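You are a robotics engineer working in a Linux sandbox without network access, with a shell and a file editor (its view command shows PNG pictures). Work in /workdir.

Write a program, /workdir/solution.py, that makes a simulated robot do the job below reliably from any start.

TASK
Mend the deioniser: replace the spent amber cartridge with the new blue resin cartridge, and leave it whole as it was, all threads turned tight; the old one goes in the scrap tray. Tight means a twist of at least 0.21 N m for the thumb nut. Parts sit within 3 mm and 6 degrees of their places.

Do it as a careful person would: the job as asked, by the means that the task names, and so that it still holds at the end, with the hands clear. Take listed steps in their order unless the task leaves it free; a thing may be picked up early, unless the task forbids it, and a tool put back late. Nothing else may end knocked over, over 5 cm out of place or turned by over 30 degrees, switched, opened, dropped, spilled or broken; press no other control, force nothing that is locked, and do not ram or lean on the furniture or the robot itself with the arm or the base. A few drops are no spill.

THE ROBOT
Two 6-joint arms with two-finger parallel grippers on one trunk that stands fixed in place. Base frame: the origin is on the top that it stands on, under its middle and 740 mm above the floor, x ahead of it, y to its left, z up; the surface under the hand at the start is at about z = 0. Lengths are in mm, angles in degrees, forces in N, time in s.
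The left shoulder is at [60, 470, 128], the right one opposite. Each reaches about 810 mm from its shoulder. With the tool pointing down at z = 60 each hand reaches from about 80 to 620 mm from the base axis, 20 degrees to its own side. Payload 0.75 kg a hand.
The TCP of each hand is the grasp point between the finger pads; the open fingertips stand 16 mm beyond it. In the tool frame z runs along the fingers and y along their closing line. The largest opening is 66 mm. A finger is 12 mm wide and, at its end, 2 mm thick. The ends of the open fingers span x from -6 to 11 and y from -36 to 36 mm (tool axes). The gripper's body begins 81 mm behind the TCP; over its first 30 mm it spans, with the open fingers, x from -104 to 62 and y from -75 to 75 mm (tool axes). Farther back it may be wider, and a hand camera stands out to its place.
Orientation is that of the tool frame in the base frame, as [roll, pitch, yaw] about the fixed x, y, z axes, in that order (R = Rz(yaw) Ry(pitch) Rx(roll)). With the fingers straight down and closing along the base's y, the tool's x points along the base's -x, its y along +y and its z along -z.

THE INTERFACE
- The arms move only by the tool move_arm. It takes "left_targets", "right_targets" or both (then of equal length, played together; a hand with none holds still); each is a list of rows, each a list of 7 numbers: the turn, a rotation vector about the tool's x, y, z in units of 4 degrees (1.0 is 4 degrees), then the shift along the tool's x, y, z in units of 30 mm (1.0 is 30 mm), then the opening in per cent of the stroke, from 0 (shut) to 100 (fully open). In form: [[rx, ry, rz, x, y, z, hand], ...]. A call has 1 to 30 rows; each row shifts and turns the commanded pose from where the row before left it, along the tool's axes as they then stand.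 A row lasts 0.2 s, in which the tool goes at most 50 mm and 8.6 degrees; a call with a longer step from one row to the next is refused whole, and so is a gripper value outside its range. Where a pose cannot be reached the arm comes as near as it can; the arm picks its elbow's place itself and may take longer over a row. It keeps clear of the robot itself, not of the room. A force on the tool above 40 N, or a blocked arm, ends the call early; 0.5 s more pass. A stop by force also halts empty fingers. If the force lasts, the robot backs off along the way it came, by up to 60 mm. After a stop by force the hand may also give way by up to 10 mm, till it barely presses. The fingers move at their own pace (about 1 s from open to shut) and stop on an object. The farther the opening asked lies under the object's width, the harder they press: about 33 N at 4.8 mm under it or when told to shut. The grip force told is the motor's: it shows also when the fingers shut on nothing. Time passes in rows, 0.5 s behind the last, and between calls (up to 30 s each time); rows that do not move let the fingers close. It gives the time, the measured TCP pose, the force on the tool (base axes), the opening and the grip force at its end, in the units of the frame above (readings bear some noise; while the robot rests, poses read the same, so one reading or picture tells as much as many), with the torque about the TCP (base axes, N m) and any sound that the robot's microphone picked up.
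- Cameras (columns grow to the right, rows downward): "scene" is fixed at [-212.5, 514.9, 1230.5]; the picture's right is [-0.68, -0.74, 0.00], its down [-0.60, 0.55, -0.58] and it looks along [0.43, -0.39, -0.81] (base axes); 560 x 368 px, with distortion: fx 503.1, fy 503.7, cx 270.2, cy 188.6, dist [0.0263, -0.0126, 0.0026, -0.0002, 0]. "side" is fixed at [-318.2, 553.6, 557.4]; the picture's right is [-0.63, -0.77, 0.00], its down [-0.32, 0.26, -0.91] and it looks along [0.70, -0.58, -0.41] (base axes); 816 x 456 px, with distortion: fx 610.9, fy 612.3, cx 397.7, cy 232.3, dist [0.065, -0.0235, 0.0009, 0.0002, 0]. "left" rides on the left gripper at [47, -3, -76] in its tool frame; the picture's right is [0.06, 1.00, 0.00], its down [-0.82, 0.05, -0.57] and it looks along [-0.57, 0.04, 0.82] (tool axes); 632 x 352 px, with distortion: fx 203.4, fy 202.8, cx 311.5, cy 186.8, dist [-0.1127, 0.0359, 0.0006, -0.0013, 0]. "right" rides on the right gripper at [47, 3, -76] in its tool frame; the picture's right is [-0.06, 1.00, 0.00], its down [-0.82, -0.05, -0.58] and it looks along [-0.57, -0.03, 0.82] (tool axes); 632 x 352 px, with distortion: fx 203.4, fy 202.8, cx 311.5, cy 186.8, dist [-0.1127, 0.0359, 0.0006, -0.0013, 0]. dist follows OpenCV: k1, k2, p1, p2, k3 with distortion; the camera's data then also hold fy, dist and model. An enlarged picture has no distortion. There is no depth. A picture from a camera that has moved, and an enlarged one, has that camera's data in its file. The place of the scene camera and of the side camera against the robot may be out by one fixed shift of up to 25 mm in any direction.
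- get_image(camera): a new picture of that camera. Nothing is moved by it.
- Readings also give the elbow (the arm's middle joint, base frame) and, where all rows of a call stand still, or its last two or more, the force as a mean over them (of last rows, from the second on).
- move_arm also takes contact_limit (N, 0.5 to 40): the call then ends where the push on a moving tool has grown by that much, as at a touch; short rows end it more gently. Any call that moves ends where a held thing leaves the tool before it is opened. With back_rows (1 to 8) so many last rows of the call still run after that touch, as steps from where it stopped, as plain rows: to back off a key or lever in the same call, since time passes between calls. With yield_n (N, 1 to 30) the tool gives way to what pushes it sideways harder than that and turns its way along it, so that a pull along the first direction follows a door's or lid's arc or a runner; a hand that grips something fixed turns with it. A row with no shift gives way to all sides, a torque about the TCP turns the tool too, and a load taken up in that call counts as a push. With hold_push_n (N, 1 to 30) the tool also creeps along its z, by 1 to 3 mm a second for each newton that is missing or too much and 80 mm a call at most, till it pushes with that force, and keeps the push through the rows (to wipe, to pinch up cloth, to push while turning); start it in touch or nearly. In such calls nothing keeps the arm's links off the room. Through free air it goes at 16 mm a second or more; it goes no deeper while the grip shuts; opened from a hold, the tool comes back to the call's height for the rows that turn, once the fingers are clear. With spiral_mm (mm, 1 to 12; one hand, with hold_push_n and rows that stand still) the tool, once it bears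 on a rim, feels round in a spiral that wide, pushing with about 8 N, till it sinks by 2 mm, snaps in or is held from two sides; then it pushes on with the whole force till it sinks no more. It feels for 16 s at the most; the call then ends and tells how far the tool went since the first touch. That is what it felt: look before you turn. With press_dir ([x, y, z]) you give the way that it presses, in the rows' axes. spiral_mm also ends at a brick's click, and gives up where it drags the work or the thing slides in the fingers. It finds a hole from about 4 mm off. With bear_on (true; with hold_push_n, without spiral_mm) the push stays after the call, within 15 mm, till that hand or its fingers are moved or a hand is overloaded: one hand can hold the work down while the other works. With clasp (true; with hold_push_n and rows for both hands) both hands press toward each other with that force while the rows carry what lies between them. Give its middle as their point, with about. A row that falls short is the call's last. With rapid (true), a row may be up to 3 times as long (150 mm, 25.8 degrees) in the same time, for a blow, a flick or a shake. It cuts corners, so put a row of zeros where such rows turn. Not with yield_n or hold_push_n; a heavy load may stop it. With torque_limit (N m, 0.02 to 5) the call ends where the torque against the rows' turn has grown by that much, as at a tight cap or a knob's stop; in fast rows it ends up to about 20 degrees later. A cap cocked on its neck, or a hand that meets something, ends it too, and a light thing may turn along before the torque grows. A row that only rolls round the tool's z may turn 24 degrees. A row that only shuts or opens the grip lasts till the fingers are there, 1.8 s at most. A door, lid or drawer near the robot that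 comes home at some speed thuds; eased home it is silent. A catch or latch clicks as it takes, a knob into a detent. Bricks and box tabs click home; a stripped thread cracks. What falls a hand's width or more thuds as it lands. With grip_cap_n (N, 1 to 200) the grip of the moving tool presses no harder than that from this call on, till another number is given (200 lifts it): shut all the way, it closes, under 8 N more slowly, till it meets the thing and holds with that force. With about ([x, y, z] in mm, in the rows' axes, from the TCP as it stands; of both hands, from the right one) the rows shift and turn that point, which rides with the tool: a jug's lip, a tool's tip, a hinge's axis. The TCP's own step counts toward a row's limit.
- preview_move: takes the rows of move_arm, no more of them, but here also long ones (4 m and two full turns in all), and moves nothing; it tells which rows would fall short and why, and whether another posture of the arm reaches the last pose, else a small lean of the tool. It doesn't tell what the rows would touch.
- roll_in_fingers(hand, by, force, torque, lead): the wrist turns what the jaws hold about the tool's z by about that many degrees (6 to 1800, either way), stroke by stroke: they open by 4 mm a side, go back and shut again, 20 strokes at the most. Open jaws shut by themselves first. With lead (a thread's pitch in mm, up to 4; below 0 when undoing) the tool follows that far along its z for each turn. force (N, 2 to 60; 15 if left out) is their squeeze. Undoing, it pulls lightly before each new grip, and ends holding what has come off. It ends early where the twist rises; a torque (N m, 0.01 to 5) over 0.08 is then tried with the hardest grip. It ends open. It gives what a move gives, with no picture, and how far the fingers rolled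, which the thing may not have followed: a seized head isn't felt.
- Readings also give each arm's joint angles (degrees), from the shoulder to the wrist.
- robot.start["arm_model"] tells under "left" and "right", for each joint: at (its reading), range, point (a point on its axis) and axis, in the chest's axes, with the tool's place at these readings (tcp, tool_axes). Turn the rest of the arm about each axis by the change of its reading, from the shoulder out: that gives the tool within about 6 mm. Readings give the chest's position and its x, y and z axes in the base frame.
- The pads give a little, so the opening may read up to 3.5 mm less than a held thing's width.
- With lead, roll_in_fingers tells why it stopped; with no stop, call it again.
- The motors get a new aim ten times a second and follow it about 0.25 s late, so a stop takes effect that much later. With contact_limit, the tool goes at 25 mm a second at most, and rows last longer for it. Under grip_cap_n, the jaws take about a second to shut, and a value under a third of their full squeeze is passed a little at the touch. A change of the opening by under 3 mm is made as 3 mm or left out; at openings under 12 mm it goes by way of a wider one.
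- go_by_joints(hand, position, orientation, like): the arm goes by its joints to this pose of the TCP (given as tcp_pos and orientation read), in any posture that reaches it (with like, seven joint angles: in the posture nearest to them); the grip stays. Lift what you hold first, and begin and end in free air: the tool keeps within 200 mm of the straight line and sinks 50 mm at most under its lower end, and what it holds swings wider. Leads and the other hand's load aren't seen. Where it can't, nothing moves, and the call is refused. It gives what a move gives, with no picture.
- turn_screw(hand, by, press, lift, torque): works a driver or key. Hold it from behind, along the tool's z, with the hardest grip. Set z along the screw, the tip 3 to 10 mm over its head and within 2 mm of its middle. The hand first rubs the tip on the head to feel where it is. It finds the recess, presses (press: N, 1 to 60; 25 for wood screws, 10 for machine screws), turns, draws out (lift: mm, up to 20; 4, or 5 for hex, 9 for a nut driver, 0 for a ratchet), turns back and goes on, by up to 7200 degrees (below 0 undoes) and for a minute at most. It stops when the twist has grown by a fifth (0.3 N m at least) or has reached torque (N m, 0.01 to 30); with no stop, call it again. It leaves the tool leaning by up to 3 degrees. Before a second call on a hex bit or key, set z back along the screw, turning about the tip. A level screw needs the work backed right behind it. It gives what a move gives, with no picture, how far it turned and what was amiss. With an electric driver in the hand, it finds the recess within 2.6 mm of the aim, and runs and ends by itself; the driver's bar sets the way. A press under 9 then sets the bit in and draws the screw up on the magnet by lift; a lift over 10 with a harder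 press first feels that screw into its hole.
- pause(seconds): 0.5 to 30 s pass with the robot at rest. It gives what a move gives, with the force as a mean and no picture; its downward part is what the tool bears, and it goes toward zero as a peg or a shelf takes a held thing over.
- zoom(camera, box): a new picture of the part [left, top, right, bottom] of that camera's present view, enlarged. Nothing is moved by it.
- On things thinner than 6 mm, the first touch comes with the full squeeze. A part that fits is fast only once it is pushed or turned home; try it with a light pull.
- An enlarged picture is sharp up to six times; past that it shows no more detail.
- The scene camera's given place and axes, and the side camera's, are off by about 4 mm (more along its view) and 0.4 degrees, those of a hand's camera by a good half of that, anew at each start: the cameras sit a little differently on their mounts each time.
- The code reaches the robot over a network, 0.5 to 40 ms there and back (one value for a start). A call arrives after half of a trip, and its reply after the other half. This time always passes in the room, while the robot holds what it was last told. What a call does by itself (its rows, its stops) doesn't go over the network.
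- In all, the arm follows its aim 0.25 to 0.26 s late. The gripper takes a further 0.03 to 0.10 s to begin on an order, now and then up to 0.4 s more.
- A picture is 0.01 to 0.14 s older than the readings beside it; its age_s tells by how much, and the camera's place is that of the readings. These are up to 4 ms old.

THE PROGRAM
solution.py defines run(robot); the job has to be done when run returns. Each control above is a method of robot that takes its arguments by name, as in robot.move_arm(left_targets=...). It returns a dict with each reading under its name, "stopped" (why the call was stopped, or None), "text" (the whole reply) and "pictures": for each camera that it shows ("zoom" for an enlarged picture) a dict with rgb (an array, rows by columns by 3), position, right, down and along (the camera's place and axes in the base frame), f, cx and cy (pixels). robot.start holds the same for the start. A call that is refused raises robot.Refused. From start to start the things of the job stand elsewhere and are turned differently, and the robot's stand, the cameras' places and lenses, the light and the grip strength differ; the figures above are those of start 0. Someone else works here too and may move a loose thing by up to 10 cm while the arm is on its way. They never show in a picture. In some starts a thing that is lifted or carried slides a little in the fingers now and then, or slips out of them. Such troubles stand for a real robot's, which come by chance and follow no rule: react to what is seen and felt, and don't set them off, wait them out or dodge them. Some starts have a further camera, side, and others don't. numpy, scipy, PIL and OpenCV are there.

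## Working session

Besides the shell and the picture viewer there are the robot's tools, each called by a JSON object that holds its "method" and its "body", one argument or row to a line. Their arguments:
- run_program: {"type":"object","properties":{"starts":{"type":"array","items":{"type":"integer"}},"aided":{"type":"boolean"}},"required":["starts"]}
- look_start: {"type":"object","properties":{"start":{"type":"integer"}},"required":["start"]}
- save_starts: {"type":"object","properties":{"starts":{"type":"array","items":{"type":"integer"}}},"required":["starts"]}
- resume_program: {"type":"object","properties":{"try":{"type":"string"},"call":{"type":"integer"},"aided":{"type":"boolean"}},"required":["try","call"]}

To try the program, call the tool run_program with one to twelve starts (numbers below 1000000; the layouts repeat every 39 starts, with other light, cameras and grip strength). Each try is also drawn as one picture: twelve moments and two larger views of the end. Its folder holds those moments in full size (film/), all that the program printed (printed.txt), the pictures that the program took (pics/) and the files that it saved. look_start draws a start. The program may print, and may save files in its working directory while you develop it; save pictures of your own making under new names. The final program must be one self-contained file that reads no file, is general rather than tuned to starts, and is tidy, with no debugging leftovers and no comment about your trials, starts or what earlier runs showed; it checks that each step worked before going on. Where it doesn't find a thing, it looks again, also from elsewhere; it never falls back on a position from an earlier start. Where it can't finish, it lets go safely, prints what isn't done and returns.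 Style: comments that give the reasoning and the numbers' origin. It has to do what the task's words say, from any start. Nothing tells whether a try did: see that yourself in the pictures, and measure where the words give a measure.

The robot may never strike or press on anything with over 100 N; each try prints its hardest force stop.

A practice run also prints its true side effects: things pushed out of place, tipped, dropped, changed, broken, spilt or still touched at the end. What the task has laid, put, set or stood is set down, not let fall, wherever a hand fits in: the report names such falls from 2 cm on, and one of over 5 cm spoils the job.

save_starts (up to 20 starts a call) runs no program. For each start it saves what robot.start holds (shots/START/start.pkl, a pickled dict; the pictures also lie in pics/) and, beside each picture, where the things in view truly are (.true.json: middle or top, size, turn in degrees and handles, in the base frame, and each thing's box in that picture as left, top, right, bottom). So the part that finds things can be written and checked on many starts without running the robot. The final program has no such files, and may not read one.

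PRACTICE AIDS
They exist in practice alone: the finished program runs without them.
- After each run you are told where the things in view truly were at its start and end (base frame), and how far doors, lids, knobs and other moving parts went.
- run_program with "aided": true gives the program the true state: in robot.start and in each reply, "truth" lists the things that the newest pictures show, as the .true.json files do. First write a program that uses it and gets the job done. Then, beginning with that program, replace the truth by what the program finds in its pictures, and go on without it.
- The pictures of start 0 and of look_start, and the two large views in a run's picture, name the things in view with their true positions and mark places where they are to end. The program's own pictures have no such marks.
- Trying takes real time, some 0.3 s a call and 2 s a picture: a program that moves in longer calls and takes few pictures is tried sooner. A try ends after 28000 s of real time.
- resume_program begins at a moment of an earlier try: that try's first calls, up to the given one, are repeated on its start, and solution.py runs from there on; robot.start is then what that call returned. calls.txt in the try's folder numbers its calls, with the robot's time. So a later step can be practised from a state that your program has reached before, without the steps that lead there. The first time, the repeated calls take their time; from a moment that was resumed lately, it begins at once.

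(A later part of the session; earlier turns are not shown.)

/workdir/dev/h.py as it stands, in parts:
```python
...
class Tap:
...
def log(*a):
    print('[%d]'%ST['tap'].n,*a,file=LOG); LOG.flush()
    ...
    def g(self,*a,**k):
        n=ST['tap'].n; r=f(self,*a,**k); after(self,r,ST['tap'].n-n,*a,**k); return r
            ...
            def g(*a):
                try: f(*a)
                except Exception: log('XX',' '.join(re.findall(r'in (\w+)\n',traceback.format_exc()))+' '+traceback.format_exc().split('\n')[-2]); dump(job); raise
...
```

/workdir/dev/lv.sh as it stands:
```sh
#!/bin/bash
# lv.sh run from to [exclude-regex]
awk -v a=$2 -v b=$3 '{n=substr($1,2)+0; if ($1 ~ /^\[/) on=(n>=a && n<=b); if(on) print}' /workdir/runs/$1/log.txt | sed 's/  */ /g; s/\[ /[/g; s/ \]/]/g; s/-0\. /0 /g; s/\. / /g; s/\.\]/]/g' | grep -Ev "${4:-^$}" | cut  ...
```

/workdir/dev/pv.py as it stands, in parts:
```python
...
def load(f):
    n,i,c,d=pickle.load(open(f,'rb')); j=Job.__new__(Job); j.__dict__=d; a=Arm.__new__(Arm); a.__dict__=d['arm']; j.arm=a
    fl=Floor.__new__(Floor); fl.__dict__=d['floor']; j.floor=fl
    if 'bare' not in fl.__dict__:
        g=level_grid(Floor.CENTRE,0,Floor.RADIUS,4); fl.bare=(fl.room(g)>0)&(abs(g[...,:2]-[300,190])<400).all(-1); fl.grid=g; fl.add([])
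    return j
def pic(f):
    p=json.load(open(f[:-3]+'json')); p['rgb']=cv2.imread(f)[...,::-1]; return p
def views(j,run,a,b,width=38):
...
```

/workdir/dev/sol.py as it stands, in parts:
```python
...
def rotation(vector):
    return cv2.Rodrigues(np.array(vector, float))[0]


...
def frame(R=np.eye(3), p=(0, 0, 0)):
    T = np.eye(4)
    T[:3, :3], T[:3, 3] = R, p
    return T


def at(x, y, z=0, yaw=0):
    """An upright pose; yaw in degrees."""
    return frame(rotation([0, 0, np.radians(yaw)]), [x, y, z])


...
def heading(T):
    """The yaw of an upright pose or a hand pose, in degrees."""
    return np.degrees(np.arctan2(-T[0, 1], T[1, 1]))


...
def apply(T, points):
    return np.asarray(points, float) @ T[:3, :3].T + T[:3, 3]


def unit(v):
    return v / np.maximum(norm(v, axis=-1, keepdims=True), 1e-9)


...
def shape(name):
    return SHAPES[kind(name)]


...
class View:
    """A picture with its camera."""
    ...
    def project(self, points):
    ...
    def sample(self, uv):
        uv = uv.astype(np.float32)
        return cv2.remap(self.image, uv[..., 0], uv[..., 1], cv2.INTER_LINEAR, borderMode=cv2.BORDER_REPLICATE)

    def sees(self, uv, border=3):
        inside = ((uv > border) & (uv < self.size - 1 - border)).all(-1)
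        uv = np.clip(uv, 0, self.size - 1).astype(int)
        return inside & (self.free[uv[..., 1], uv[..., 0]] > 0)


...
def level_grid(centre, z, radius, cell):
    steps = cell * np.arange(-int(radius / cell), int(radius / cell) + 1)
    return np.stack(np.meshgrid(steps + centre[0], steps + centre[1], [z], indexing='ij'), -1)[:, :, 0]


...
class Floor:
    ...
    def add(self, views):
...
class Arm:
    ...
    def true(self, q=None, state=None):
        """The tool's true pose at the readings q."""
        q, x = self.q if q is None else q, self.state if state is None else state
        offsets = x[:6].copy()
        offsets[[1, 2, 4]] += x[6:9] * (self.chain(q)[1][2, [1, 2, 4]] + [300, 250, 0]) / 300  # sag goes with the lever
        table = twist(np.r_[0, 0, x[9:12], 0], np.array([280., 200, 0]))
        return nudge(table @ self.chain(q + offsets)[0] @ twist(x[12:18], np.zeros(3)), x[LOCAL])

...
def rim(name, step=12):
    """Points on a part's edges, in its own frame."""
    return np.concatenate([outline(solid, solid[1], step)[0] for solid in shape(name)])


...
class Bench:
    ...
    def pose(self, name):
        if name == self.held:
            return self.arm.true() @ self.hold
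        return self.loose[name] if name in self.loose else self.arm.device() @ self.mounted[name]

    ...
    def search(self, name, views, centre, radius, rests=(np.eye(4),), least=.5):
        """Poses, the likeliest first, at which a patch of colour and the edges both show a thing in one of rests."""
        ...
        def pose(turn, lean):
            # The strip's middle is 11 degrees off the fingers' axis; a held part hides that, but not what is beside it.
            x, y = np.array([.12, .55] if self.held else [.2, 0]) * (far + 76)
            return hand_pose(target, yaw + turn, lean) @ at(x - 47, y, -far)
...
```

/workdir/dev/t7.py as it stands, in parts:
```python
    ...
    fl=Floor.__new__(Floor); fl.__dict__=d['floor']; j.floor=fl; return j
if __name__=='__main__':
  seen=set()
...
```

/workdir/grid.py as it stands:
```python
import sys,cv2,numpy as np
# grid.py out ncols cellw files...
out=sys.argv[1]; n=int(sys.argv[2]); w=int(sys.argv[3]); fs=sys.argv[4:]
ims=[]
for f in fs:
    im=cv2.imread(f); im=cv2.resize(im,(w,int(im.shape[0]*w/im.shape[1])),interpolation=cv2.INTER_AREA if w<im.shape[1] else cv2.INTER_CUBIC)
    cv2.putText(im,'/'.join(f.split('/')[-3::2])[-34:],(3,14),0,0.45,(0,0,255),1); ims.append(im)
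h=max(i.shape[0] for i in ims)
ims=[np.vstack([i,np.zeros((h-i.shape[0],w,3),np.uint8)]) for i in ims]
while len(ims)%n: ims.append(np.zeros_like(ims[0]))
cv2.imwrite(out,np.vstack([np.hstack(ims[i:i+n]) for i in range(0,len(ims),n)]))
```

```bash
cd /workdir; dev/lv.sh 074_start106 640 660 ; echo; dev/lv.sh 074_start106 690 706;  cat > dev/ns.py <<'E'
import sys,re,glob
for pat in sys.argv[1:]:
  for d in sorted(glob.glob('/workdir/runs/'+pat+'*')):
    try: L=open(d+'/log.txt').read().split('\n')
    except: continue
    step=-1
    for i,l in enumerate(L):
        m=re.search(r'== STEP (\d+)',l)
        if m: step=int(m[1])
        if step in (13,14) and 'plunge' in l and i+3<len(L) and 'grip 0 20' in L[i+1] and ' roll ' in L[i+2]:
            s=[x for x in L[max(0,i-4):i] if 'settle' in x][-1]; h=[x for x in L[max(0,i-9):i] if 'hold' in x]
            if not h: continue
            f=lambda x: re.sub(r'\s+',' ',x)
            print(d.split('/')[-1][:3],d.split('start')[1],step,f(h[-1].split('hold nut')[1][2:-5]),f(l.split('plunge')[1]),'|',*[f(x.split('dev')[1]) for x in L[i+1:i+4] if 'dev' in x],*[re.search(r'M (\S+)',x)[1] for x in L[i+2:i+4] if ' M ' in x])
E
python dev/ns.py 074
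```

```text
[641] travel [165.7 276.3 169.5] roll 136 r 220 err [-0.3 1.1 0 0.1 -0.2 0.6]
[643] ex nut 1 [-0.2 0 -2.7 0 -0.1 -0] sc 0.75/147 L0.65 
[643] hold nut 1 [-0.9 0.8 22.2] [0.4 -0.1] True
[643] sight [-1.3 -0.1 0.2 0 0 0.1] sc 0.88/251 L0.83 True 
[645] settle True 1 [0.3 0.1 0.5] [-0.2 -0.3 0.3] terr [0.7 1.7 2.5]
[650] plunge 9.1 of 10.0 n5 Fz 9.9 z 151.6
[651] grip 0 20 w 29.4 17.6 dev [-97.1 -2.2 151.6]
[653] roll 136 q7 2.3 M 0.06 F [-1.1 0.5 3.4] dev [-98.4 -4.6 152.8] 
[655] roll 136 q7 -134.7 M 0.06 F [-1.1 0.4 -1] dev [-98 -4.2 153] 
[659] plunge 7.3 of -6.0 n3 Fz -2.0 z 160.5
[659] XX g run_down <run_path>.Trouble: the nut 1 has walked off its rod
[660] TRUTH deioniser [236 199 67] y-44 t0| carbon ca [194 239 64] y-44 t0| blue resi [236 199 64] y62 t0| fine filt [278 159 64] y-44 t0| deioniser [236 199 105] y-44 t0

[690] ex nut 1 [0 0 -1.9 -0.2 0 -0] sc 0.82/158 L0.77 
[690] hold nut 1 [0.4 0.7 22.9] [0.3 -0.3] True
[690] sight [0.2 0 0.1 0 0 -0] sc 0.87/239 L0.81 True 
[691] settle True 0 [-0.4 0.2 1.4] [-0.4 -0.1 -0.1] terr [1.7 1.9 2.4]
[694] plunge 6.0 of 9.1 n3 Fz 5.7 z 154.5
[695] grip 0 20 w 29.4 19.2 dev [-98.7 0.3 154.5]
[697] roll 138 q7 4.5 M 0.02 F [0.1 -0.2 -1.6] dev [-99.2 -0.4 154.7] 
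[699] roll 138 q7 -133.5 M 0.03 F [0.2 -1 0.3] dev [-99 0.2 155] 
[701] !! None ['heard: thud']
[702] !! None ['heard: thud, thud, thud']
[703] settle True 1 [0.5 -0.3 -1] [0.3 -0.2 -0.4] 
[704] grip 0 20 w 7.0 27.6 dev [-100 0.5 150]
[705] XX g run_down stroke close_on <run_path>.Trouble: the nut 1 is not between the fingers
[706] TRUTH deioniser [236 199 67] y-44 t0| carbon ca [194 239 64] y-44 t0| blue resi [236 199 64] y62 t0| fine filt [278 159 64] y-44 t0| deioniser [236 199 105] y-44 t0
074 105 13  [ 0.3 0. 18.6] [-0. 0.2]  7.7 of 9.7 n4 Fz 8.5 z 149.0 |  [-99.7 0.6 149. ]  [-99.9 0.8 148.9]   [-99.6 1. 148.8]  0.13 0.11
074 105 14  [-0.8 0.1 19.2] [0.4 0. ]  8.5 of 10.4 n5 Fz 9.3 z 149.6 |  [100.4 0.2 149.6]  [100.2 0.3 149.4]   [100.4 0.4 149.2]  0.14 0.11
074 106 13  [-0.9 0.8 22.2] [ 0.4 -0.1]  9.1 of 10.0 n5 Fz 9.9 z 151.6 |  [-97.1 -2.2 151.6]  [-98.4 -4.6 152.8]   [-98. -4.2 153. ]  0.06 0.06
074 106 13  [ 0.4 0.7 22.9] [ 0.3 -0.3]  6.0 of 9.1 n3 Fz 5.7 z 154.5 |  [-98.7 0.3 154.5]  [-99.2 -0.4 154.7]   [-99. 0.2 155. ]  0.02 0.03
074 107 13  [ 0. -0.1 21.4] [-0.7 -0.2]  8.8 of 10.6 n5 Fz 8.2 z 151.7 |  [-98.9 0.2 151.7]  [-100. -0.3 151.2]   [-99.8 1.1 151.3]  0.10 0.07
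074 107 14  [ 0.8 0.3 21.2] [-0.7 -0.8]  8.1 of 10.1 n5 Fz 8.9 z 151.7 |  [ 99.7 -0.1 151.7]  [100.8 -0.2 151.4]   [100. -0.7 151. ]  0.13 0.09
074 108 13  [-1.3 -0.2 22.9] [ 0.5 -0.5]  10.6 of 11.2 n4 Fz 0.7 z 152.0 |  [-98.6 -0.1 152. ]  [-100.5 -0.9 152. ]   [-100.2 1. 152. ]  0.08 0.07
074 108 14  [-0.2 -0.4 20.4] [0.3 0.4]  6.7 of 9.0 n6 Fz 10.9 z 151.2 |  [100.8 -0.2 151.2]  [103. 0.9 155. ]   [103.4 2.2 156.9]  0.05 0.06
074 109 13  [-0.4 0.3 22.2] [ 0.4 -0.4]  9.0 of 10.7 n5 Fz 11.4 z 152.4 |  [-100.4 0.9 152.4]  [-100.4 -0.1 152. ]   [-101.2 0.4 151.8]  0.09 0.08
074 109 14  [ 1.1 0.2 21.8] [ 0.3 -0.2]  9.4 of 11.8 n5 Fz 8.4 z 152.7 |  [ 99.2 -0.2 152.7]  [100.7 0.4 152.3]   [ 99.8 -1. 151.7]  0.09 0.13
074 110 13  [-0.2 0.5 21.1] [ 1. -0.4]  10.5 of 11.8 n6 Fz 7.9 z 150.9 |  [-100.9 -0. 150.9]  [-100.1 -0.3 150.6]   [-100.8 -0.7 150.3]  0.11 0.01
074 110 14  [-2.2 0.1 20.9] [0.7 0.8]  7.4 of 9.5 n7 Fz 10.1 z 151.5 |  [102. -0.1 151.5]  [ 98.9 -0.9 152. ]   [100. 1. 152.4]  0.05 0.09
074 111 13  [ 0.9 0.9 22.1] [ 0.3 -0.4]  9.3 of 10.9 n6 Fz 9.8 z 152.2 |  [-101.3 1. 152.1]  [-100.2 -0.3 151.8]   [-101.7 -0.1 151.4]  0.16 0.11
074 111 14  [-2.4 1.2 18. ] [18.2 -0.1]  7.9 of 9.8 n7 Fz 8.2 z 148.3 |  [ 97.6 1.3 148.3]  [ 95.9 -0.2 149.7]   [ 93.2 1.1 149. ]  0.04 0.06
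074 112 13  [ 1.1 -0.2 20.8] [0.2 0.2]  8.1 of 9.2 n4 Fz 7.5 z 150.5 |  [-101.5 0.2 150.5]  [-99. 0.6 150.4]   [-100.3 -1.4 149.8]  0.11 0.15
074 112 14  [-1.3 -0.3 19.1] [-0. 0.1]  8.7 of 10.4 n6 Fz 7.1 z 149.2 |  [100.5 -0.9 149.2]  [100.2 -0.1 149.1]   [101. -0.4 148.8]  0.12 0.10
074 113 13  [ 0.4 0.8 20.3] [ 0.4 -0.7]  9.9 of 10.6 n5 Fz 7.3 z 149.5 |  [-101.6 0.5 149.5]  [-100.5 0.6 149.4]   [-101. -0.2 149.1]  0.05 0.06
074 113 14  [-0.3 0.7 23.1] [0.2 0.5]  10.1 of 10.1 n4 Fz 2.1 z 151.6 |  [ 99.2 0.9 151.6]  [100.1 0.3 151.5]   [ 99. -0.5 151. ]  0.10 0.12
074 114 13  [ 0.7 0.5 23.8] [ 0.3 -0.2]  10.4 of 10.5 n4 Fz 1.8 z 152.4 |  [-101.5 -0.3 152.4]  [-99.3 0.5 152.1]   [-100. -1.7 151.9]  0.11 0.09
074 114 14  [ 0.4 0.3 20.5] [-0. -0.7]  7.7 of 10.3 n4 Fz 7.8 z 151.6 |  [100. -0. 151.5]  [100.2 -1.4 151.1]   [ 99.4 -0.2 150.6]  0.13 0.07
074 115 13  [-2.5 0.6 24.8] [0.8 0.1]  10.8 of 10.5 n4 Fz -1.7 z 153.1 |  [-98.6 1.9 153.1]  [-101.2 -1.3 153. ]   [-102.1 2. 152.9]  0.09 0.07
074 116 13  [-1.2 0.5 21.2] [ 0.9 -0.8]  9.4 of 11.2 n6 Fz 8.8 z 151.6 |  [-99.9 0.8 151.6]  [-100.5 0.1 151.3]   [-100.9 1.4 151.2]  0.11 0.09
074 116 14  [-1.6 0.2 24.1] [0.3 0.6]  10.9 of 11.6 n3 Fz -0.7 z 153.3 |  [100.6 1.2 153.3]  [ 99.3 0.7 152.8]   [ 99.8 1.9 152.8]  0.09 0.09
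```

```bash
cd /workdir; grep -h "of -6.0" runs/0[4-7]*/log.txt | awk '{print $3}' | sort -n | awk '{b=int($1); c[b]++} END{for(k in c) print k,c[k]}' | sort -n | tr '\n' ';'; grep "of -6.0" runs/0[4-7]*/log.txt | awk '$3<5.4' | head -20; dev/lv.sh 074_start111 653 700 "roll 134"
```

```text
0 2;5 44;6 49;7 29;8 7;runs/041_start27/log.txt:[106]    plunge 5.3 of -6.0 n2 Fz -0.5 z 156.4
runs/058_start30/log.txt:[104]    plunge 5.3 of -6.0 n2 Fz -0.5 z 156.2
runs/061_start54/log.txt:[106]    plunge 5.3 of -6.0 n3 Fz -2.0 z 156.4
runs/074_start105/log.txt:[201]    plunge 5.3 of -6.0 n2 Fz -2.2 z 156.3
runs/074_start109/log.txt:[204]    plunge 0.1 of -6.0 n3 Fz -10.9 z 152.2
runs/074_start115/log.txt:[701]    plunge 0.4 of -6.0 n3 Fz -13.5 z 153.5
[653] sight [0.3 0.5 0.3 0 0 0.3] sc 0.93/710 L0.91 True 
[653] ex nut 1 [0.1 0.1 0.4 0.1 0.2 0] sc 0.98/208 L0.95 
[653] seated nut 1 True [-0.1 0 0.4 -0.2 0.1 0]
[653] == STEP 14 run_down nut 2
[654] travel [96 147.4 63.4] roll -129 r 324 err [-2.4 -2 0.8 -0.2 0.9 -0.4]
[657] ex nut 2 [1.7 3.3 0.1 0 0 0] sc 0.97/218 L0.96 
[660] settle True 2 [-0.2 0.4 0.3] [-0.3 0.1 -0] 
[661] plunge 18.2 of 16.9 n1 Fz 1.1 z 20.2
[663] grip 0 20 w 29.2 19.1 dev [12.2 -221.7 20.4]
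[665] ex nut 2 [-0.2 -0.4 0 0.1 0 -0] sc 0.61/78 L0.52 
[667] ex nut 2 [-0.1 -0.1 0.1 0.1 0 -0] sc 0.51/66 L0.33 of 5 first 0.51 total [-0.1 -0.1 0.1]
[667] hold nut 2 [-0.9 0.6 20.3] [0.1 -0.3] True
[669] travel [322.5 70.6 170.3] roll 131 r 478 err [2.2 3 0.2 0.4 -0.6 1.1]
[671] ex nut 2 [0 0 -0.5 -0.5 0.2 0] sc 0.86/164 L0.78 
[671] hold nut 2 [-0.9 0.6 20.8] [-0.4 -0.3] True
[671] sight [-0.9 -0.5 0.1 0 0 -0.1] sc 0.88/337 L0.84 True 
[673] settle True 1 [0.2 0.3 -1.8] [0 -0.1 -0.1] terr [-0.7 -3.8 1.2]
[681] plunge 11.2 of 12.3 n8 Fz 8.0 z 150.5
[683] travel [321.6 70.2 170.9] roll 131 r 477 err [0.5 1.6 -0.8 0.3 -0.1 -0.1]
[685] ex nut 2 [-0.1 0 0.5 0.3 -0.1 0] sc 0.43/80 L0.35 of 5 first 0.43 total None
[685] ex nut 2 [-0.5 -0.9 2.1 17.7 -4.9 0.1] sc 1.00/197 L0.99 
[685] hold nut 2 [-2.4 0.9 18.4] [17.7 -0.3] True
[685] sight [0 0.6 0.1 0 0 -0] sc 0.83/313 L0.78 True 
[690] settle True 4 [0.3 0 -0.2] [0 0.2 -2.5] terr [1.1 -3.8 0.1]
[695] plunge 5.5 of 10.8 n5 Fz 8.4 z 152.0
[697] travel [323.1 74.1 164.5] roll 130 r 475 err [1 0 0.7 0 -0.1 0.1]
[699] ex nut 2 [-0.3 0.2 0.3 0.5 -0.3 -0] sc 0.98/192 L0.94 
[699] hold nut 2 [-2.4 1.2 18] [18.2 -0.1] True
[699] sight [0 0.1 0 0 0 -0] sc 0.76/181 L0.73 True 
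```

```bash
cd /workdir; dev/lv.sh 074_start115 388 500 "settle"; ls runs/074_start115/*.jpg | tr '\n' ' '
```

```text
[389] sight [-0.1 0 0 0 0 -0] sc 0.92/1011 L0.90 True 
[389] ex blue [-0.1 0.1 0.6 0 0.1 0] sc 0.91/414 L0.89 
[389] seated blue True [0 -0.2 0.6 -0.1 0 0]
[389] == STEP 9 move_seal
[391] sight [0 0 -0.1 0 0 0] sc 0.96/929 L0.94 True 
[391] ex blue [0 0 0 0 0 -0] sc 0.99/328 L0.98 
[391] ex seal [0.5 0.5 2.2 -1.2 0.2 -0] sc 0.96/120 L0.91 
[391] == STEP 10 put_on head
[392] travel [371.6 443.6 63] roll 6 r 312 err [1.6 10.4 -0.9 1.1 0 0.1]
[393] ## MOVED deioniser head [381 447 8] [458 491 8] 2.0 0
[395] ex head [-0.4 5.8 0.2 0 0 0.8] sc 0.34/65 L0.02 of 13 first 0.34 total None
[396] travel [308.1 448.8 222] roll 0 r 248 err [-0.7 5.8 0.7 1 -0.2 0.1]
[397] search head [(array([453.9, 493.6]), 2)]
[398] travel [455.1 460.1 164.1] roll 93 r 395 err [2.3 1.4 -0.4 0 0.5 -0.1]
[399] search head [(array([453.3, 493.3]), 2), (array([495.6, 494.8]), 2)]
[399] SOUGHT head [453.3 493.3 -0.4] False
[400] travel [442 492.9 61.5] roll -1 r 382 err [-1.9 4.9 -0.7 0.4 -0.4 0.7]
[403] ex head [-0.3 0.2 -0.2 0 0 -0.2] sc 0.92/167 L0.90 
[409] plunge 18.1 of 17.6 n2 Fz 0.9 z 21.6
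[411] grip 0 40 w 41.9 33.0 dev [-288.2 207.6 22.2]
[414] ex head [0.1 0 0.4 0.1 0 -0.1] sc 0.99/146 L0.90 
[417] ex head [0.2 -0.1 -0.3 0 0.1 0.1] sc 0.99/147 L0.97 
[417] hold head [12.1 -0.1 19] [-27.7 0.3] True
[418] travel [321 409 42.1] roll -31 r 267 err [-0.9 -1.3 -0.1 -0.6 0 0.2]
[420] ex head [0 -0.2 -0.3 0.1 0.1 0] sc 0.78/118 L0.62 
[420] hold head [12.1 -0.2 19.4] [-27.8 0.3] True
[423] plunge 5.6 of 12.8 n2 Fz 12.5 z 24.0
[427] travel [323.3 407.9 63] roll -31 r 270 err [0.1 -0.9 0.3 -0.1 0.2 -0]
[430] ex head [1.2 -1.2 1.3 0 0 -0.3] sc 0.78/136 L0.74 
[433] plunge 17.3 of 16.6 n2 Fz 0.5 z 21.2
[435] grip 0 40 w 41.6 32.5 dev [-166.7 108.5 21.5]
[438] ex head [0.4 -0.2 0.4 -0.2 -0.1 -0.1] sc 0.74/104 L0.69 
[441] ex head [-0.1 -0.1 0.2 0 0 0] sc 0.81/113 L0.72 
[441] hold head [2.7 0.1 20] [-0.1 -0.1] True
[442] ## MOVED spent amber cartridge [186 32 46] [172 11 46] -123.0 0
[442] ## MOVED spent tray [159 2 4] [146 -20 4] 116.0 None
[442] travel [224.4 259.2 169.9] roll -54 r 267 err [-2.5 -4 3.9 -0.8 0.5 -0]
[444] ex head [0.1 0 0.2 0.2 0 0] sc 0.74/97 L0.66 
[444] hold head [2.7 0.2 19.8] [-0.3 -0.1] True
[444] sight [0.2 -0.2 0 0 0 -0] sc 0.91/355 L0.89 True 
[452] plunge 12.6 of 12.6 n5 Fz -2.4 z 146.8
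[457] plunge 4.4 of 8.9 n4 Fz 12.8 z 117.2
[457] press_home 0.5
[462] sight [0.1 -0.1 0.1 0 0 -0] sc 0.96/297 L0.62 True 
[462] ex head [0 0 0.6 -0.1 0 -0] sc 0.95/137 L0.64 
[462] seated head True [0 0 0.6 0.1 -0.1 -0]
[462] == STEP 11 put_on sleeve 1
[463] !! stopped in row 10 (left hand): the force on the tool passed its limit at 48 N (the readings are from after the stop); the commanded pose is now the measured one 
[463] XX g put_on pick lift approach g travel follow_ follow g send <run_path>.Trouble: stopped in row 10 (left hand): the force on the tool passed its limit at 48 N (the
[464] TRUTH deioniser [176 278 67] y-107 t0| carbon ca [193 333 64] y-107 t0| blue resi [176 277 64] y-77 t0| fine filt [159 222 64] y-107 t0| deioniser [176 277 105] y-1
[468] !! stopped in row 9 (left hand): the force on the tool passed its limit at 48 N (the readings are from after the stop); the commanded pose is now the measured one [
[468] XX g put_on pick lift approach g travel follow_ follow g send <run_path>.Trouble: stopped in row 9 (left hand): the force on the tool passed its limit at 48 N (the 
[469] TRUTH deioniser [176 278 67] y-107 t0| carbon ca [193 333 64] y-107 t0| blue resi [176 277 64] y-77 t0| fine filt [159 222 64] y-107 t0| deioniser [176 277 105] y-1
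[473] !! stopped in row 14 (left hand): the force on the tool passed its limit at 46 N (the readings are from after the stop); the commanded pose is now the measured one 
[473] XX g put_on pick lift approach g travel follow_ follow g send <run_path>.Trouble: stopped in row 14 (left hand): the force on the tool passed its limit at 46 N (the
[474] TRUTH deioniser [176 278 67] y-107 t0| carbon ca [193 333 64] y-107 t0| blue resi [176 277 64] y-77 t0| fine filt [159 222 64] y-107 t0| deioniser [176 277 105] y-1
[475] !! stopped in row 2 (left hand): the force on the tool passed its limit at 42 N (the readings are from after the stop); the commanded pose is now the measured one [
[479] travel [321.2 309.9 57.2] roll -43 r 306 err [-9.3 16.4 8.3 3.3 1 -0.7]
[482] ex sleeve 1 [-0.9 0.6 0 0 0 0] sc 0.80/158 L0.75 
[485] plunge 12.8 of 10.7 n1 Fz 0.8 z 18.2
[487] grip 0 15 w 18.8 12.3 dev [-73.1 132.4 17.5]
[489] ex sleeve 1 [0.1 0 0 0 0 0] sc 0.81/110 L0.68 
[491] ex sleeve 1 [0 0 0 0 0 -0] sc 0.80/108 L0.75 
[491] hold sleeve 1 [4.7 0.2 17.6] [1.1 -0.8] True
[492] travel [205.6 356.7 167.3] roll -39 r 184 err [2.8 -6.7 13.8 -0.8 0.2 -1]
[494] ex sleeve 1 [-0.2 0 -1.1 0.1 -0.1 0] sc 0.80/139 L0.66 
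[494] hold sleeve 1 [4.7 0 18.7] [1.1 -0.9] True
[494] sight [-0.5 0.5 -0.1 0 0 0] sc 0.92/249 L0.85 True 
runs/074_start115/f0395_exhead.jpg 
```

View /workdir/runs/074_start115/film.png

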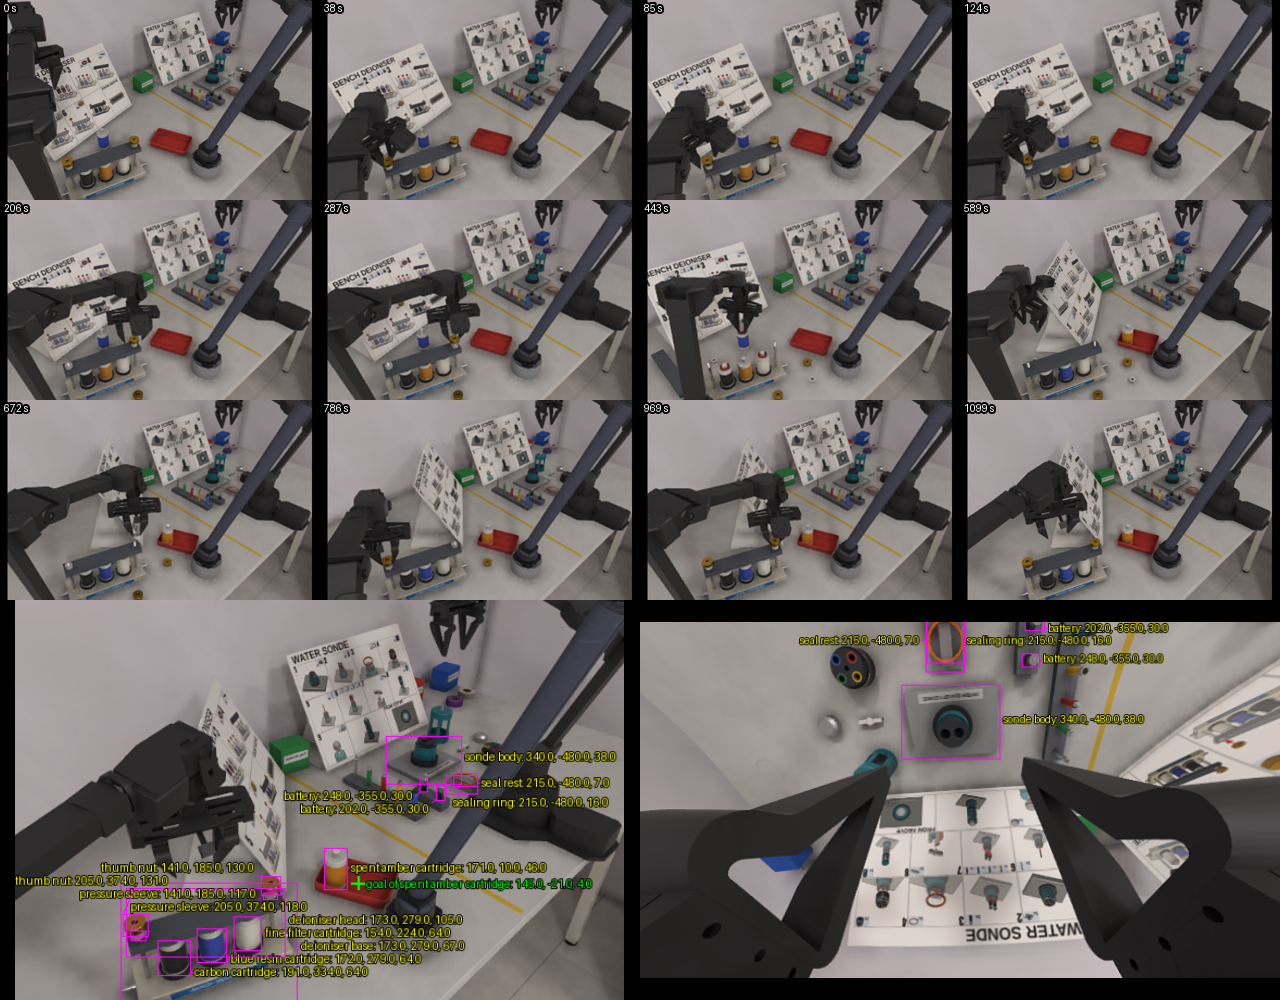

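```bash
cd /workdir; sed -n '408,424p' runs/074_start115/calls.txt | cut -c1-150; ls runs/074_start115/pics | grep png | awk -F_ '$1>430 && $1<520' | tr '\n' ' '; cat > dev/fm.py <<'E'
from pv import *
def fmap(j,extra=[],k=1.0):
    f=j.floor; im=np.clip(128+f.field*1.2,0,255).astype(np.uint8); im=cv2.cvtColor(im,cv2.COLOR_GRAY2BGR); im[f.field<0,2]=200
    im=cv2.resize(im[::-1,::-1],None,fx=3,fy=3,interpolation=cv2.INTER_NEAREST); n=im.shape[0]
    px=lambda p:(int(n-(p[1]-f.grid[0,0,1])/4*3),int(n-(p[0]-f.grid[0,0,0])/4*3))
    for x in range(0,800,100): cv2.putText(im,str(x),(0,px((x,0))[1]),0,.4,(0,255,255))
    for y in range(-200,700,100): cv2.putText(im,str(y),(px((0,y))[0],10),0,.4,(0,255,255))
    for name in [*j.mounted,*j.loose]:
        for p in apply(j.pose(name),rim(name,5)): cv2.circle(im,px(p),1,(255,0,0))
    for p in extra: cv2.circle(im,px(p),1,(0,255,0))
    return im
if __name__=='__main__':
    j=load('/workdir/runs/'+sys.argv[1]); cv2.imwrite('/workdir/v/fm.png',fmap(j))
E
cd dev; python fm.py 074_start115/step10.pkl
```

```text
408 536.0 s move_arm
409 536.9 s move_arm
410 537.7 s move_arm
411 539.2 s move_arm
412 539.9 s move_arm
413 540.0 s get_image
414 540.0 s zoom
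415 541.6 s move_arm
416 541.6 s get_image
417 541.7 s zoom
418 544.1 s move_arm
419 544.1 s get_image
420 544.1 s zoom
421 545.1 s move_arm
422 546.0 s move_arm
423 547.0 s move_arm
424 547.7 s move_arm
431_left.png 432_zoom.png 433_left.png 434_zoom.png 437_left.png 438_zoom.png 440_left.png 442_left.png 446_left.png 447_zoom.png 457_left.png 458_zoom.png 460_left.png 461_zoom.png 463_left.png 464_zoom.png 473_left.png 474_zoom.png 482_left.png 483_zoom.png 485_left.png 486_zoom.png 488_left.png 489_zoom.png 506_left.png 507_zoom.png 510_scene.png 515_scene.png 
```

View /workdir/v/fm.png

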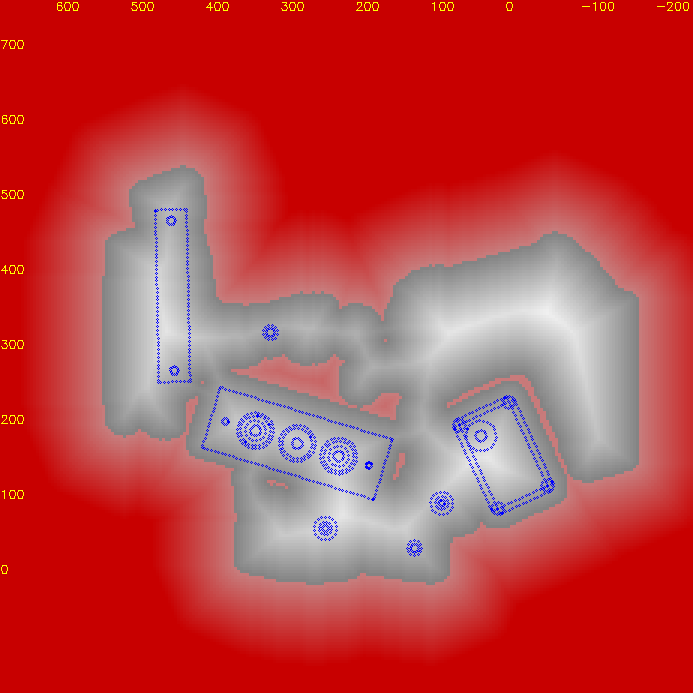

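```bash
cd /workdir; ls runs/074_start115/pics | grep "left.png" | awk -F_ '$1>410 && $1<520' | tr '\n' ' '; P=runs/074_start115/pics; python grid.py v/g.png 3 520 $P/433_left.png $P/437_left.png $P/440_left.png $P/442_left.png $P/446_left.png $P/457_left.png $P/460_left.png $P/463_left.png $P/473_left.png $P/482_left.png $P/488_left.png $P/510_scene.png
```

```text
420_left.png 431_left.png 433_left.png 437_left.png 440_left.png 442_left.png 446_left.png 457_left.png 460_left.png 463_left.png 473_left.png 482_left.png 485_left.png 488_left.png 506_left.png 
```

View /workdir/v/g.png

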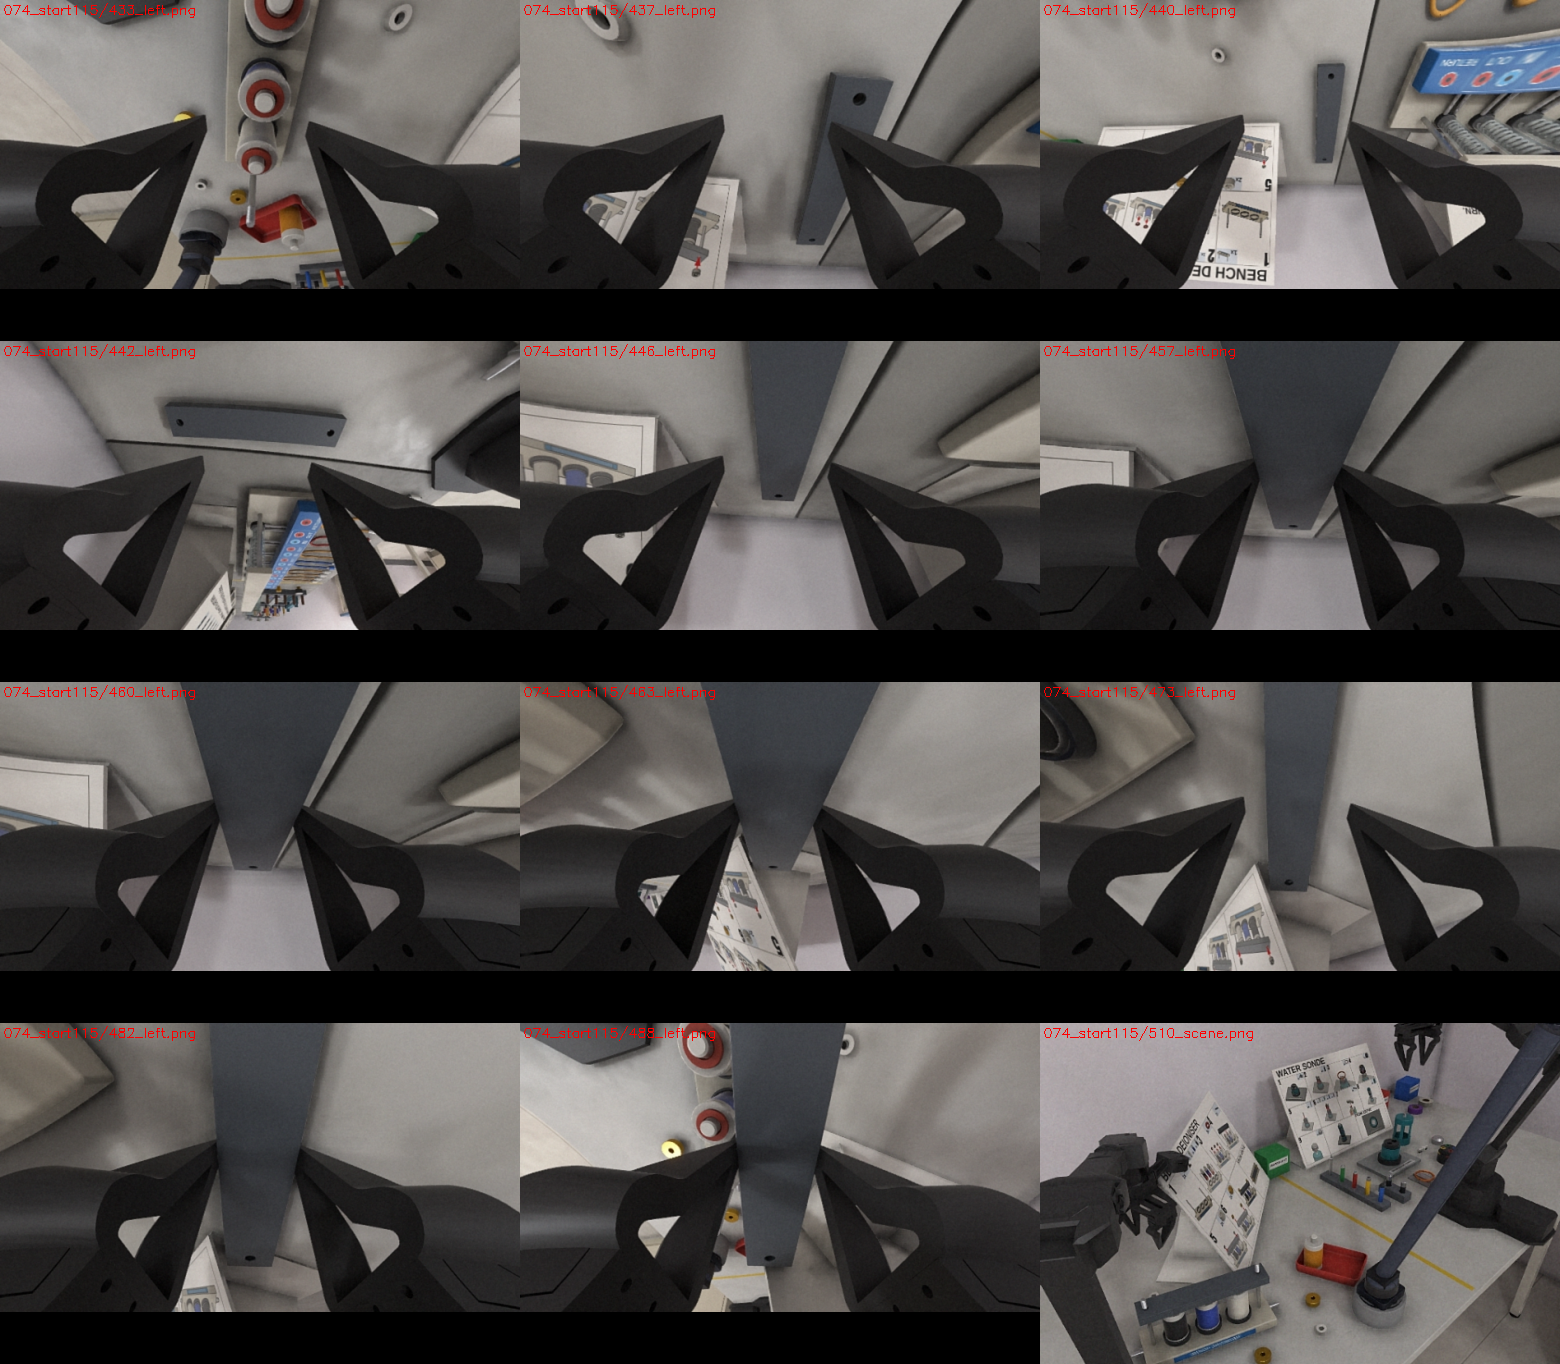

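```bash
cd /workdir; python - <<'E'
import json,glob
seen={}
for f in sorted(glob.glob('shots/*/pics/*.true.json'))+sorted(glob.glob('shots/*/*.true.json')):
    d=json.load(open(f)); L=d if isinstance(d,list) else d.get('things',d)
    for t in L:
        if 'leaflet' in t['name']: seen.setdefault(int(f.split('/')[1]),set()).add((tuple(t['centre']),tuple(t['size']),t['yaw'],t.get('tilt')))
for k in sorted(seen): print(k,seen[k])
E
ls shots/0 shots/0/pics 2>/dev/null | head -20
```

```text
7 {((598.0, 295.0, 133.0), (420.0, 193.0, 265.0), -90.0, 0)}
10 {((541.0, 150.0, 133.0), (420.0, 193.0, 265.0), -89.0, 0)}
16 {((569.0, 199.0, 133.0), (420.0, 193.0, 265.0), -91.0, 0)}
25 {((474.0, 270.0, 133.0), (420.0, 193.0, 265.0), -90.0, 0)}
33 {((530.0, 181.0, 133.0), (420.0, 193.0, 265.0), -92.0, 0)}
35 {((547.0, 291.0, 133.0), (420.0, 193.0, 265.0), -92.0, 0)}
shots/0:
pics
start.pkl

shots/0/pics:
000_left.json
000_left.png
000_left.true.json
000_right.json
000_right.png
000_right.true.json
000_scene.json
000_scene.png
000_scene.true.json
000_side.json
000_side.png
000_side.true.json
```

```bash
cd /workdir; cat > dev/t14.py <<'E'
from pv import *
LEAN=frame(rotation([np.radians(-27),0,0]))
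def find_board(views):
    t = np.linspace(.05, .95, 10)
    def border(inset):
        return np.concatenate([np.c_[420 * (t - .5), 0 * t, 0 * t + inset]] + [np.c_[0 * t + side * (210 - inset), 0 * t, 297 * t] for side in (-1, 1)])
    places = level_grid((500, 210), 0, 300, 10)[10:-10].reshape(-1, 1, 3)
    best = 0, None
    for yaw in range(-105, -70, 5):
        T, merit = at(0, 0, 0, yaw) @ LEAN, 0
        for view in views:
            inner, outer = (view.project(places + apply(T, border(inset))) for inset in (6, -10))
            merit += (np.clip(view.sample(inner)[..., 0] - view.sample(outer)[..., 0], -.05, .2) * view.sees(inner) * view.sees(outer)).sum(1)
        if merit.max() > best[0]: best = merit.max(), at(*places[merit.argmax(), 0]) @ T, np.sort(merit[norm(places[:,0]-places[merit.argmax(),0],axis=1)>45])[-1]
    return best
TR={7:(598,295,-90),10:(541,150,-89),16:(569,199,-91),25:(474,270,-90),33:(530,181,-92),35:(547,291,-92),27:(540,142,-84),28:(520,114,-86),20:(553,191,-97),30:(574,202,-88),32:(527,112,-82),38:(570,113,-93)}
ims=[]
for d in sorted(glob.glob('/workdir/runs/06[14]_*')+glob.glob('/workdir/runs/074_*')):
    run=d.split('/')[-1]; s=int(run.split('start')[1]); j=load(d+'/step01.pkl')
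    fs=sorted(f for f in glob.glob(d+'/pics/*left.png')); ns=[int(os.path.basename(f).split('_')[0]) for f in fs]
    V=[v for n,v in views(j,run,1,30,66).items() if v.zoom==1]
    V=[v for v in V if v.pose[2,3]>345][-4:] if 0 else V[2:6]
    t=time.time(); m,T,m2=find_board(V)
    c=T[:3,3]+96.5*unit(T[:3,1]*[1,1,0])
    print(run,s%39,'%.1f %.1f'%(m,m2),c[:2],round(heading(T)),TR.get(s%39,''),'%.1fs'%(time.time()-t))
    f=sorted(glob.glob(d+'/pics/*scene.png'))[0]; v=View(pic(f)); im=cv2.imread(f)
    cv2.polylines(im,[v.project(apply(T,[(-210,0,0),(210,0,0),(210,0,297),(-210,0,297)])).astype(np.int32)],True,(0,0,255),2); ims.append(cv2.resize(im,(280,184)))
while len(ims)%6: ims.append(ims[0]*0)
cv2.imwrite('/workdir/v/g.png',np.vstack([np.hstack(ims[i:i+6]) for i in range(0,len(ims),6)]))
E
cd dev; python t14.py
```

```text
061_start40 1 9.1 7.1 [556. 178.] -85  0.4s
061_start44 5 11.8 7.2 [625. 317.] -80  0.4s
061_start47 8 9.9 8.0 [556. 168.] -85  0.4s
061_start48 9 12.6 7.6 [636. 178.] -85  0.4s
061_start49 10 12.0 7.0 [546. 140.] -90 (541, 150, -89) 0.4s
061_start50 11 12.5 7.5 [605. 153.] -100  0.4s
061_start51 12 11.3 6.5 [586. 140.] -90  0.4s
061_start52 13 11.7 6.9 [616. 120.] -90  0.4s
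061_start53 14 11.6 6.5 [556.  92.] -95  0.4s
061_start54 15 10.5 8.2 [576. 220.] -90  0.4s
061_start55 16 10.9 7.8 [586. 190.] -90 (569, 199, -91) 0.4s
061_start56 17 11.8 7.2 [566. 172.] -95  0.4s
064_start57 18 11.0 6.6 [576. 172.] -95  0.4s
064_start58 19 10.1 7.4 [526. 212.] -95  0.4s
064_start59 20 10.6 6.9 [555. 183.] -100 (553, 191, -97) 0.4s
064_start60 21 12.1 7.7 [576. 132.] -95  0.4s
064_start61 22 12.2 8.0 [566. 132.] -95  0.4s
064_start62 23 11.9 6.3 [566. 102.] -95  0.4s
064_start63 24 10.0 7.1 [536. 160.] -90  0.4s
064_start65 26 8.8 6.0 [546. 150.] -90  0.4s
064_start66 27 9.6 6.2 [556. 148.] -85 (540, 142, -84) 0.3s
064_start67 28 9.9 7.2 [516. 110.] -90 (520, 114, -86) 0.3s
064_start68 29 11.1 7.7 [596. 150.] -90  0.3s
064_start70 31 11.2 7.7 [625. 177.] -80  0.4s
074_start105 27 9.9 5.7 [556. 148.] -85 (540, 142, -84) 0.4s
074_start106 28 10.6 6.8 [526. 118.] -85 (520, 114, -86) 0.4s
074_start107 29 9.7 6.9 [596. 160.] -90  0.4s
074_start108 30 6.9 5.4 [696. 210.] -90 (574, 202, -88) 0.4s
074_start109 31 11.5 8.3 [625. 167.] -80  0.3s
074_start110 32 10.0 5.5 [535. 127.] -80 (527, 112, -82) 0.3s
074_start111 33 9.2 6.4 [536. 172.] -95 (530, 181, -92) 0.4s
074_start112 34 9.8 6.2 [576.  90.] -90  0.4s
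074_start113 35 11.0 6.6 [556. 280.] -90 (547, 291, -92) 0.4s
074_start114 36 9.7 7.7 [596. 170.] -90  0.4s
074_start115 37 9.0 6.4 [505. 177.] -80  0.3s
074_start116 38 8.6 5.9 [566.  92.] -95 (570, 113, -93) 0.3s
```

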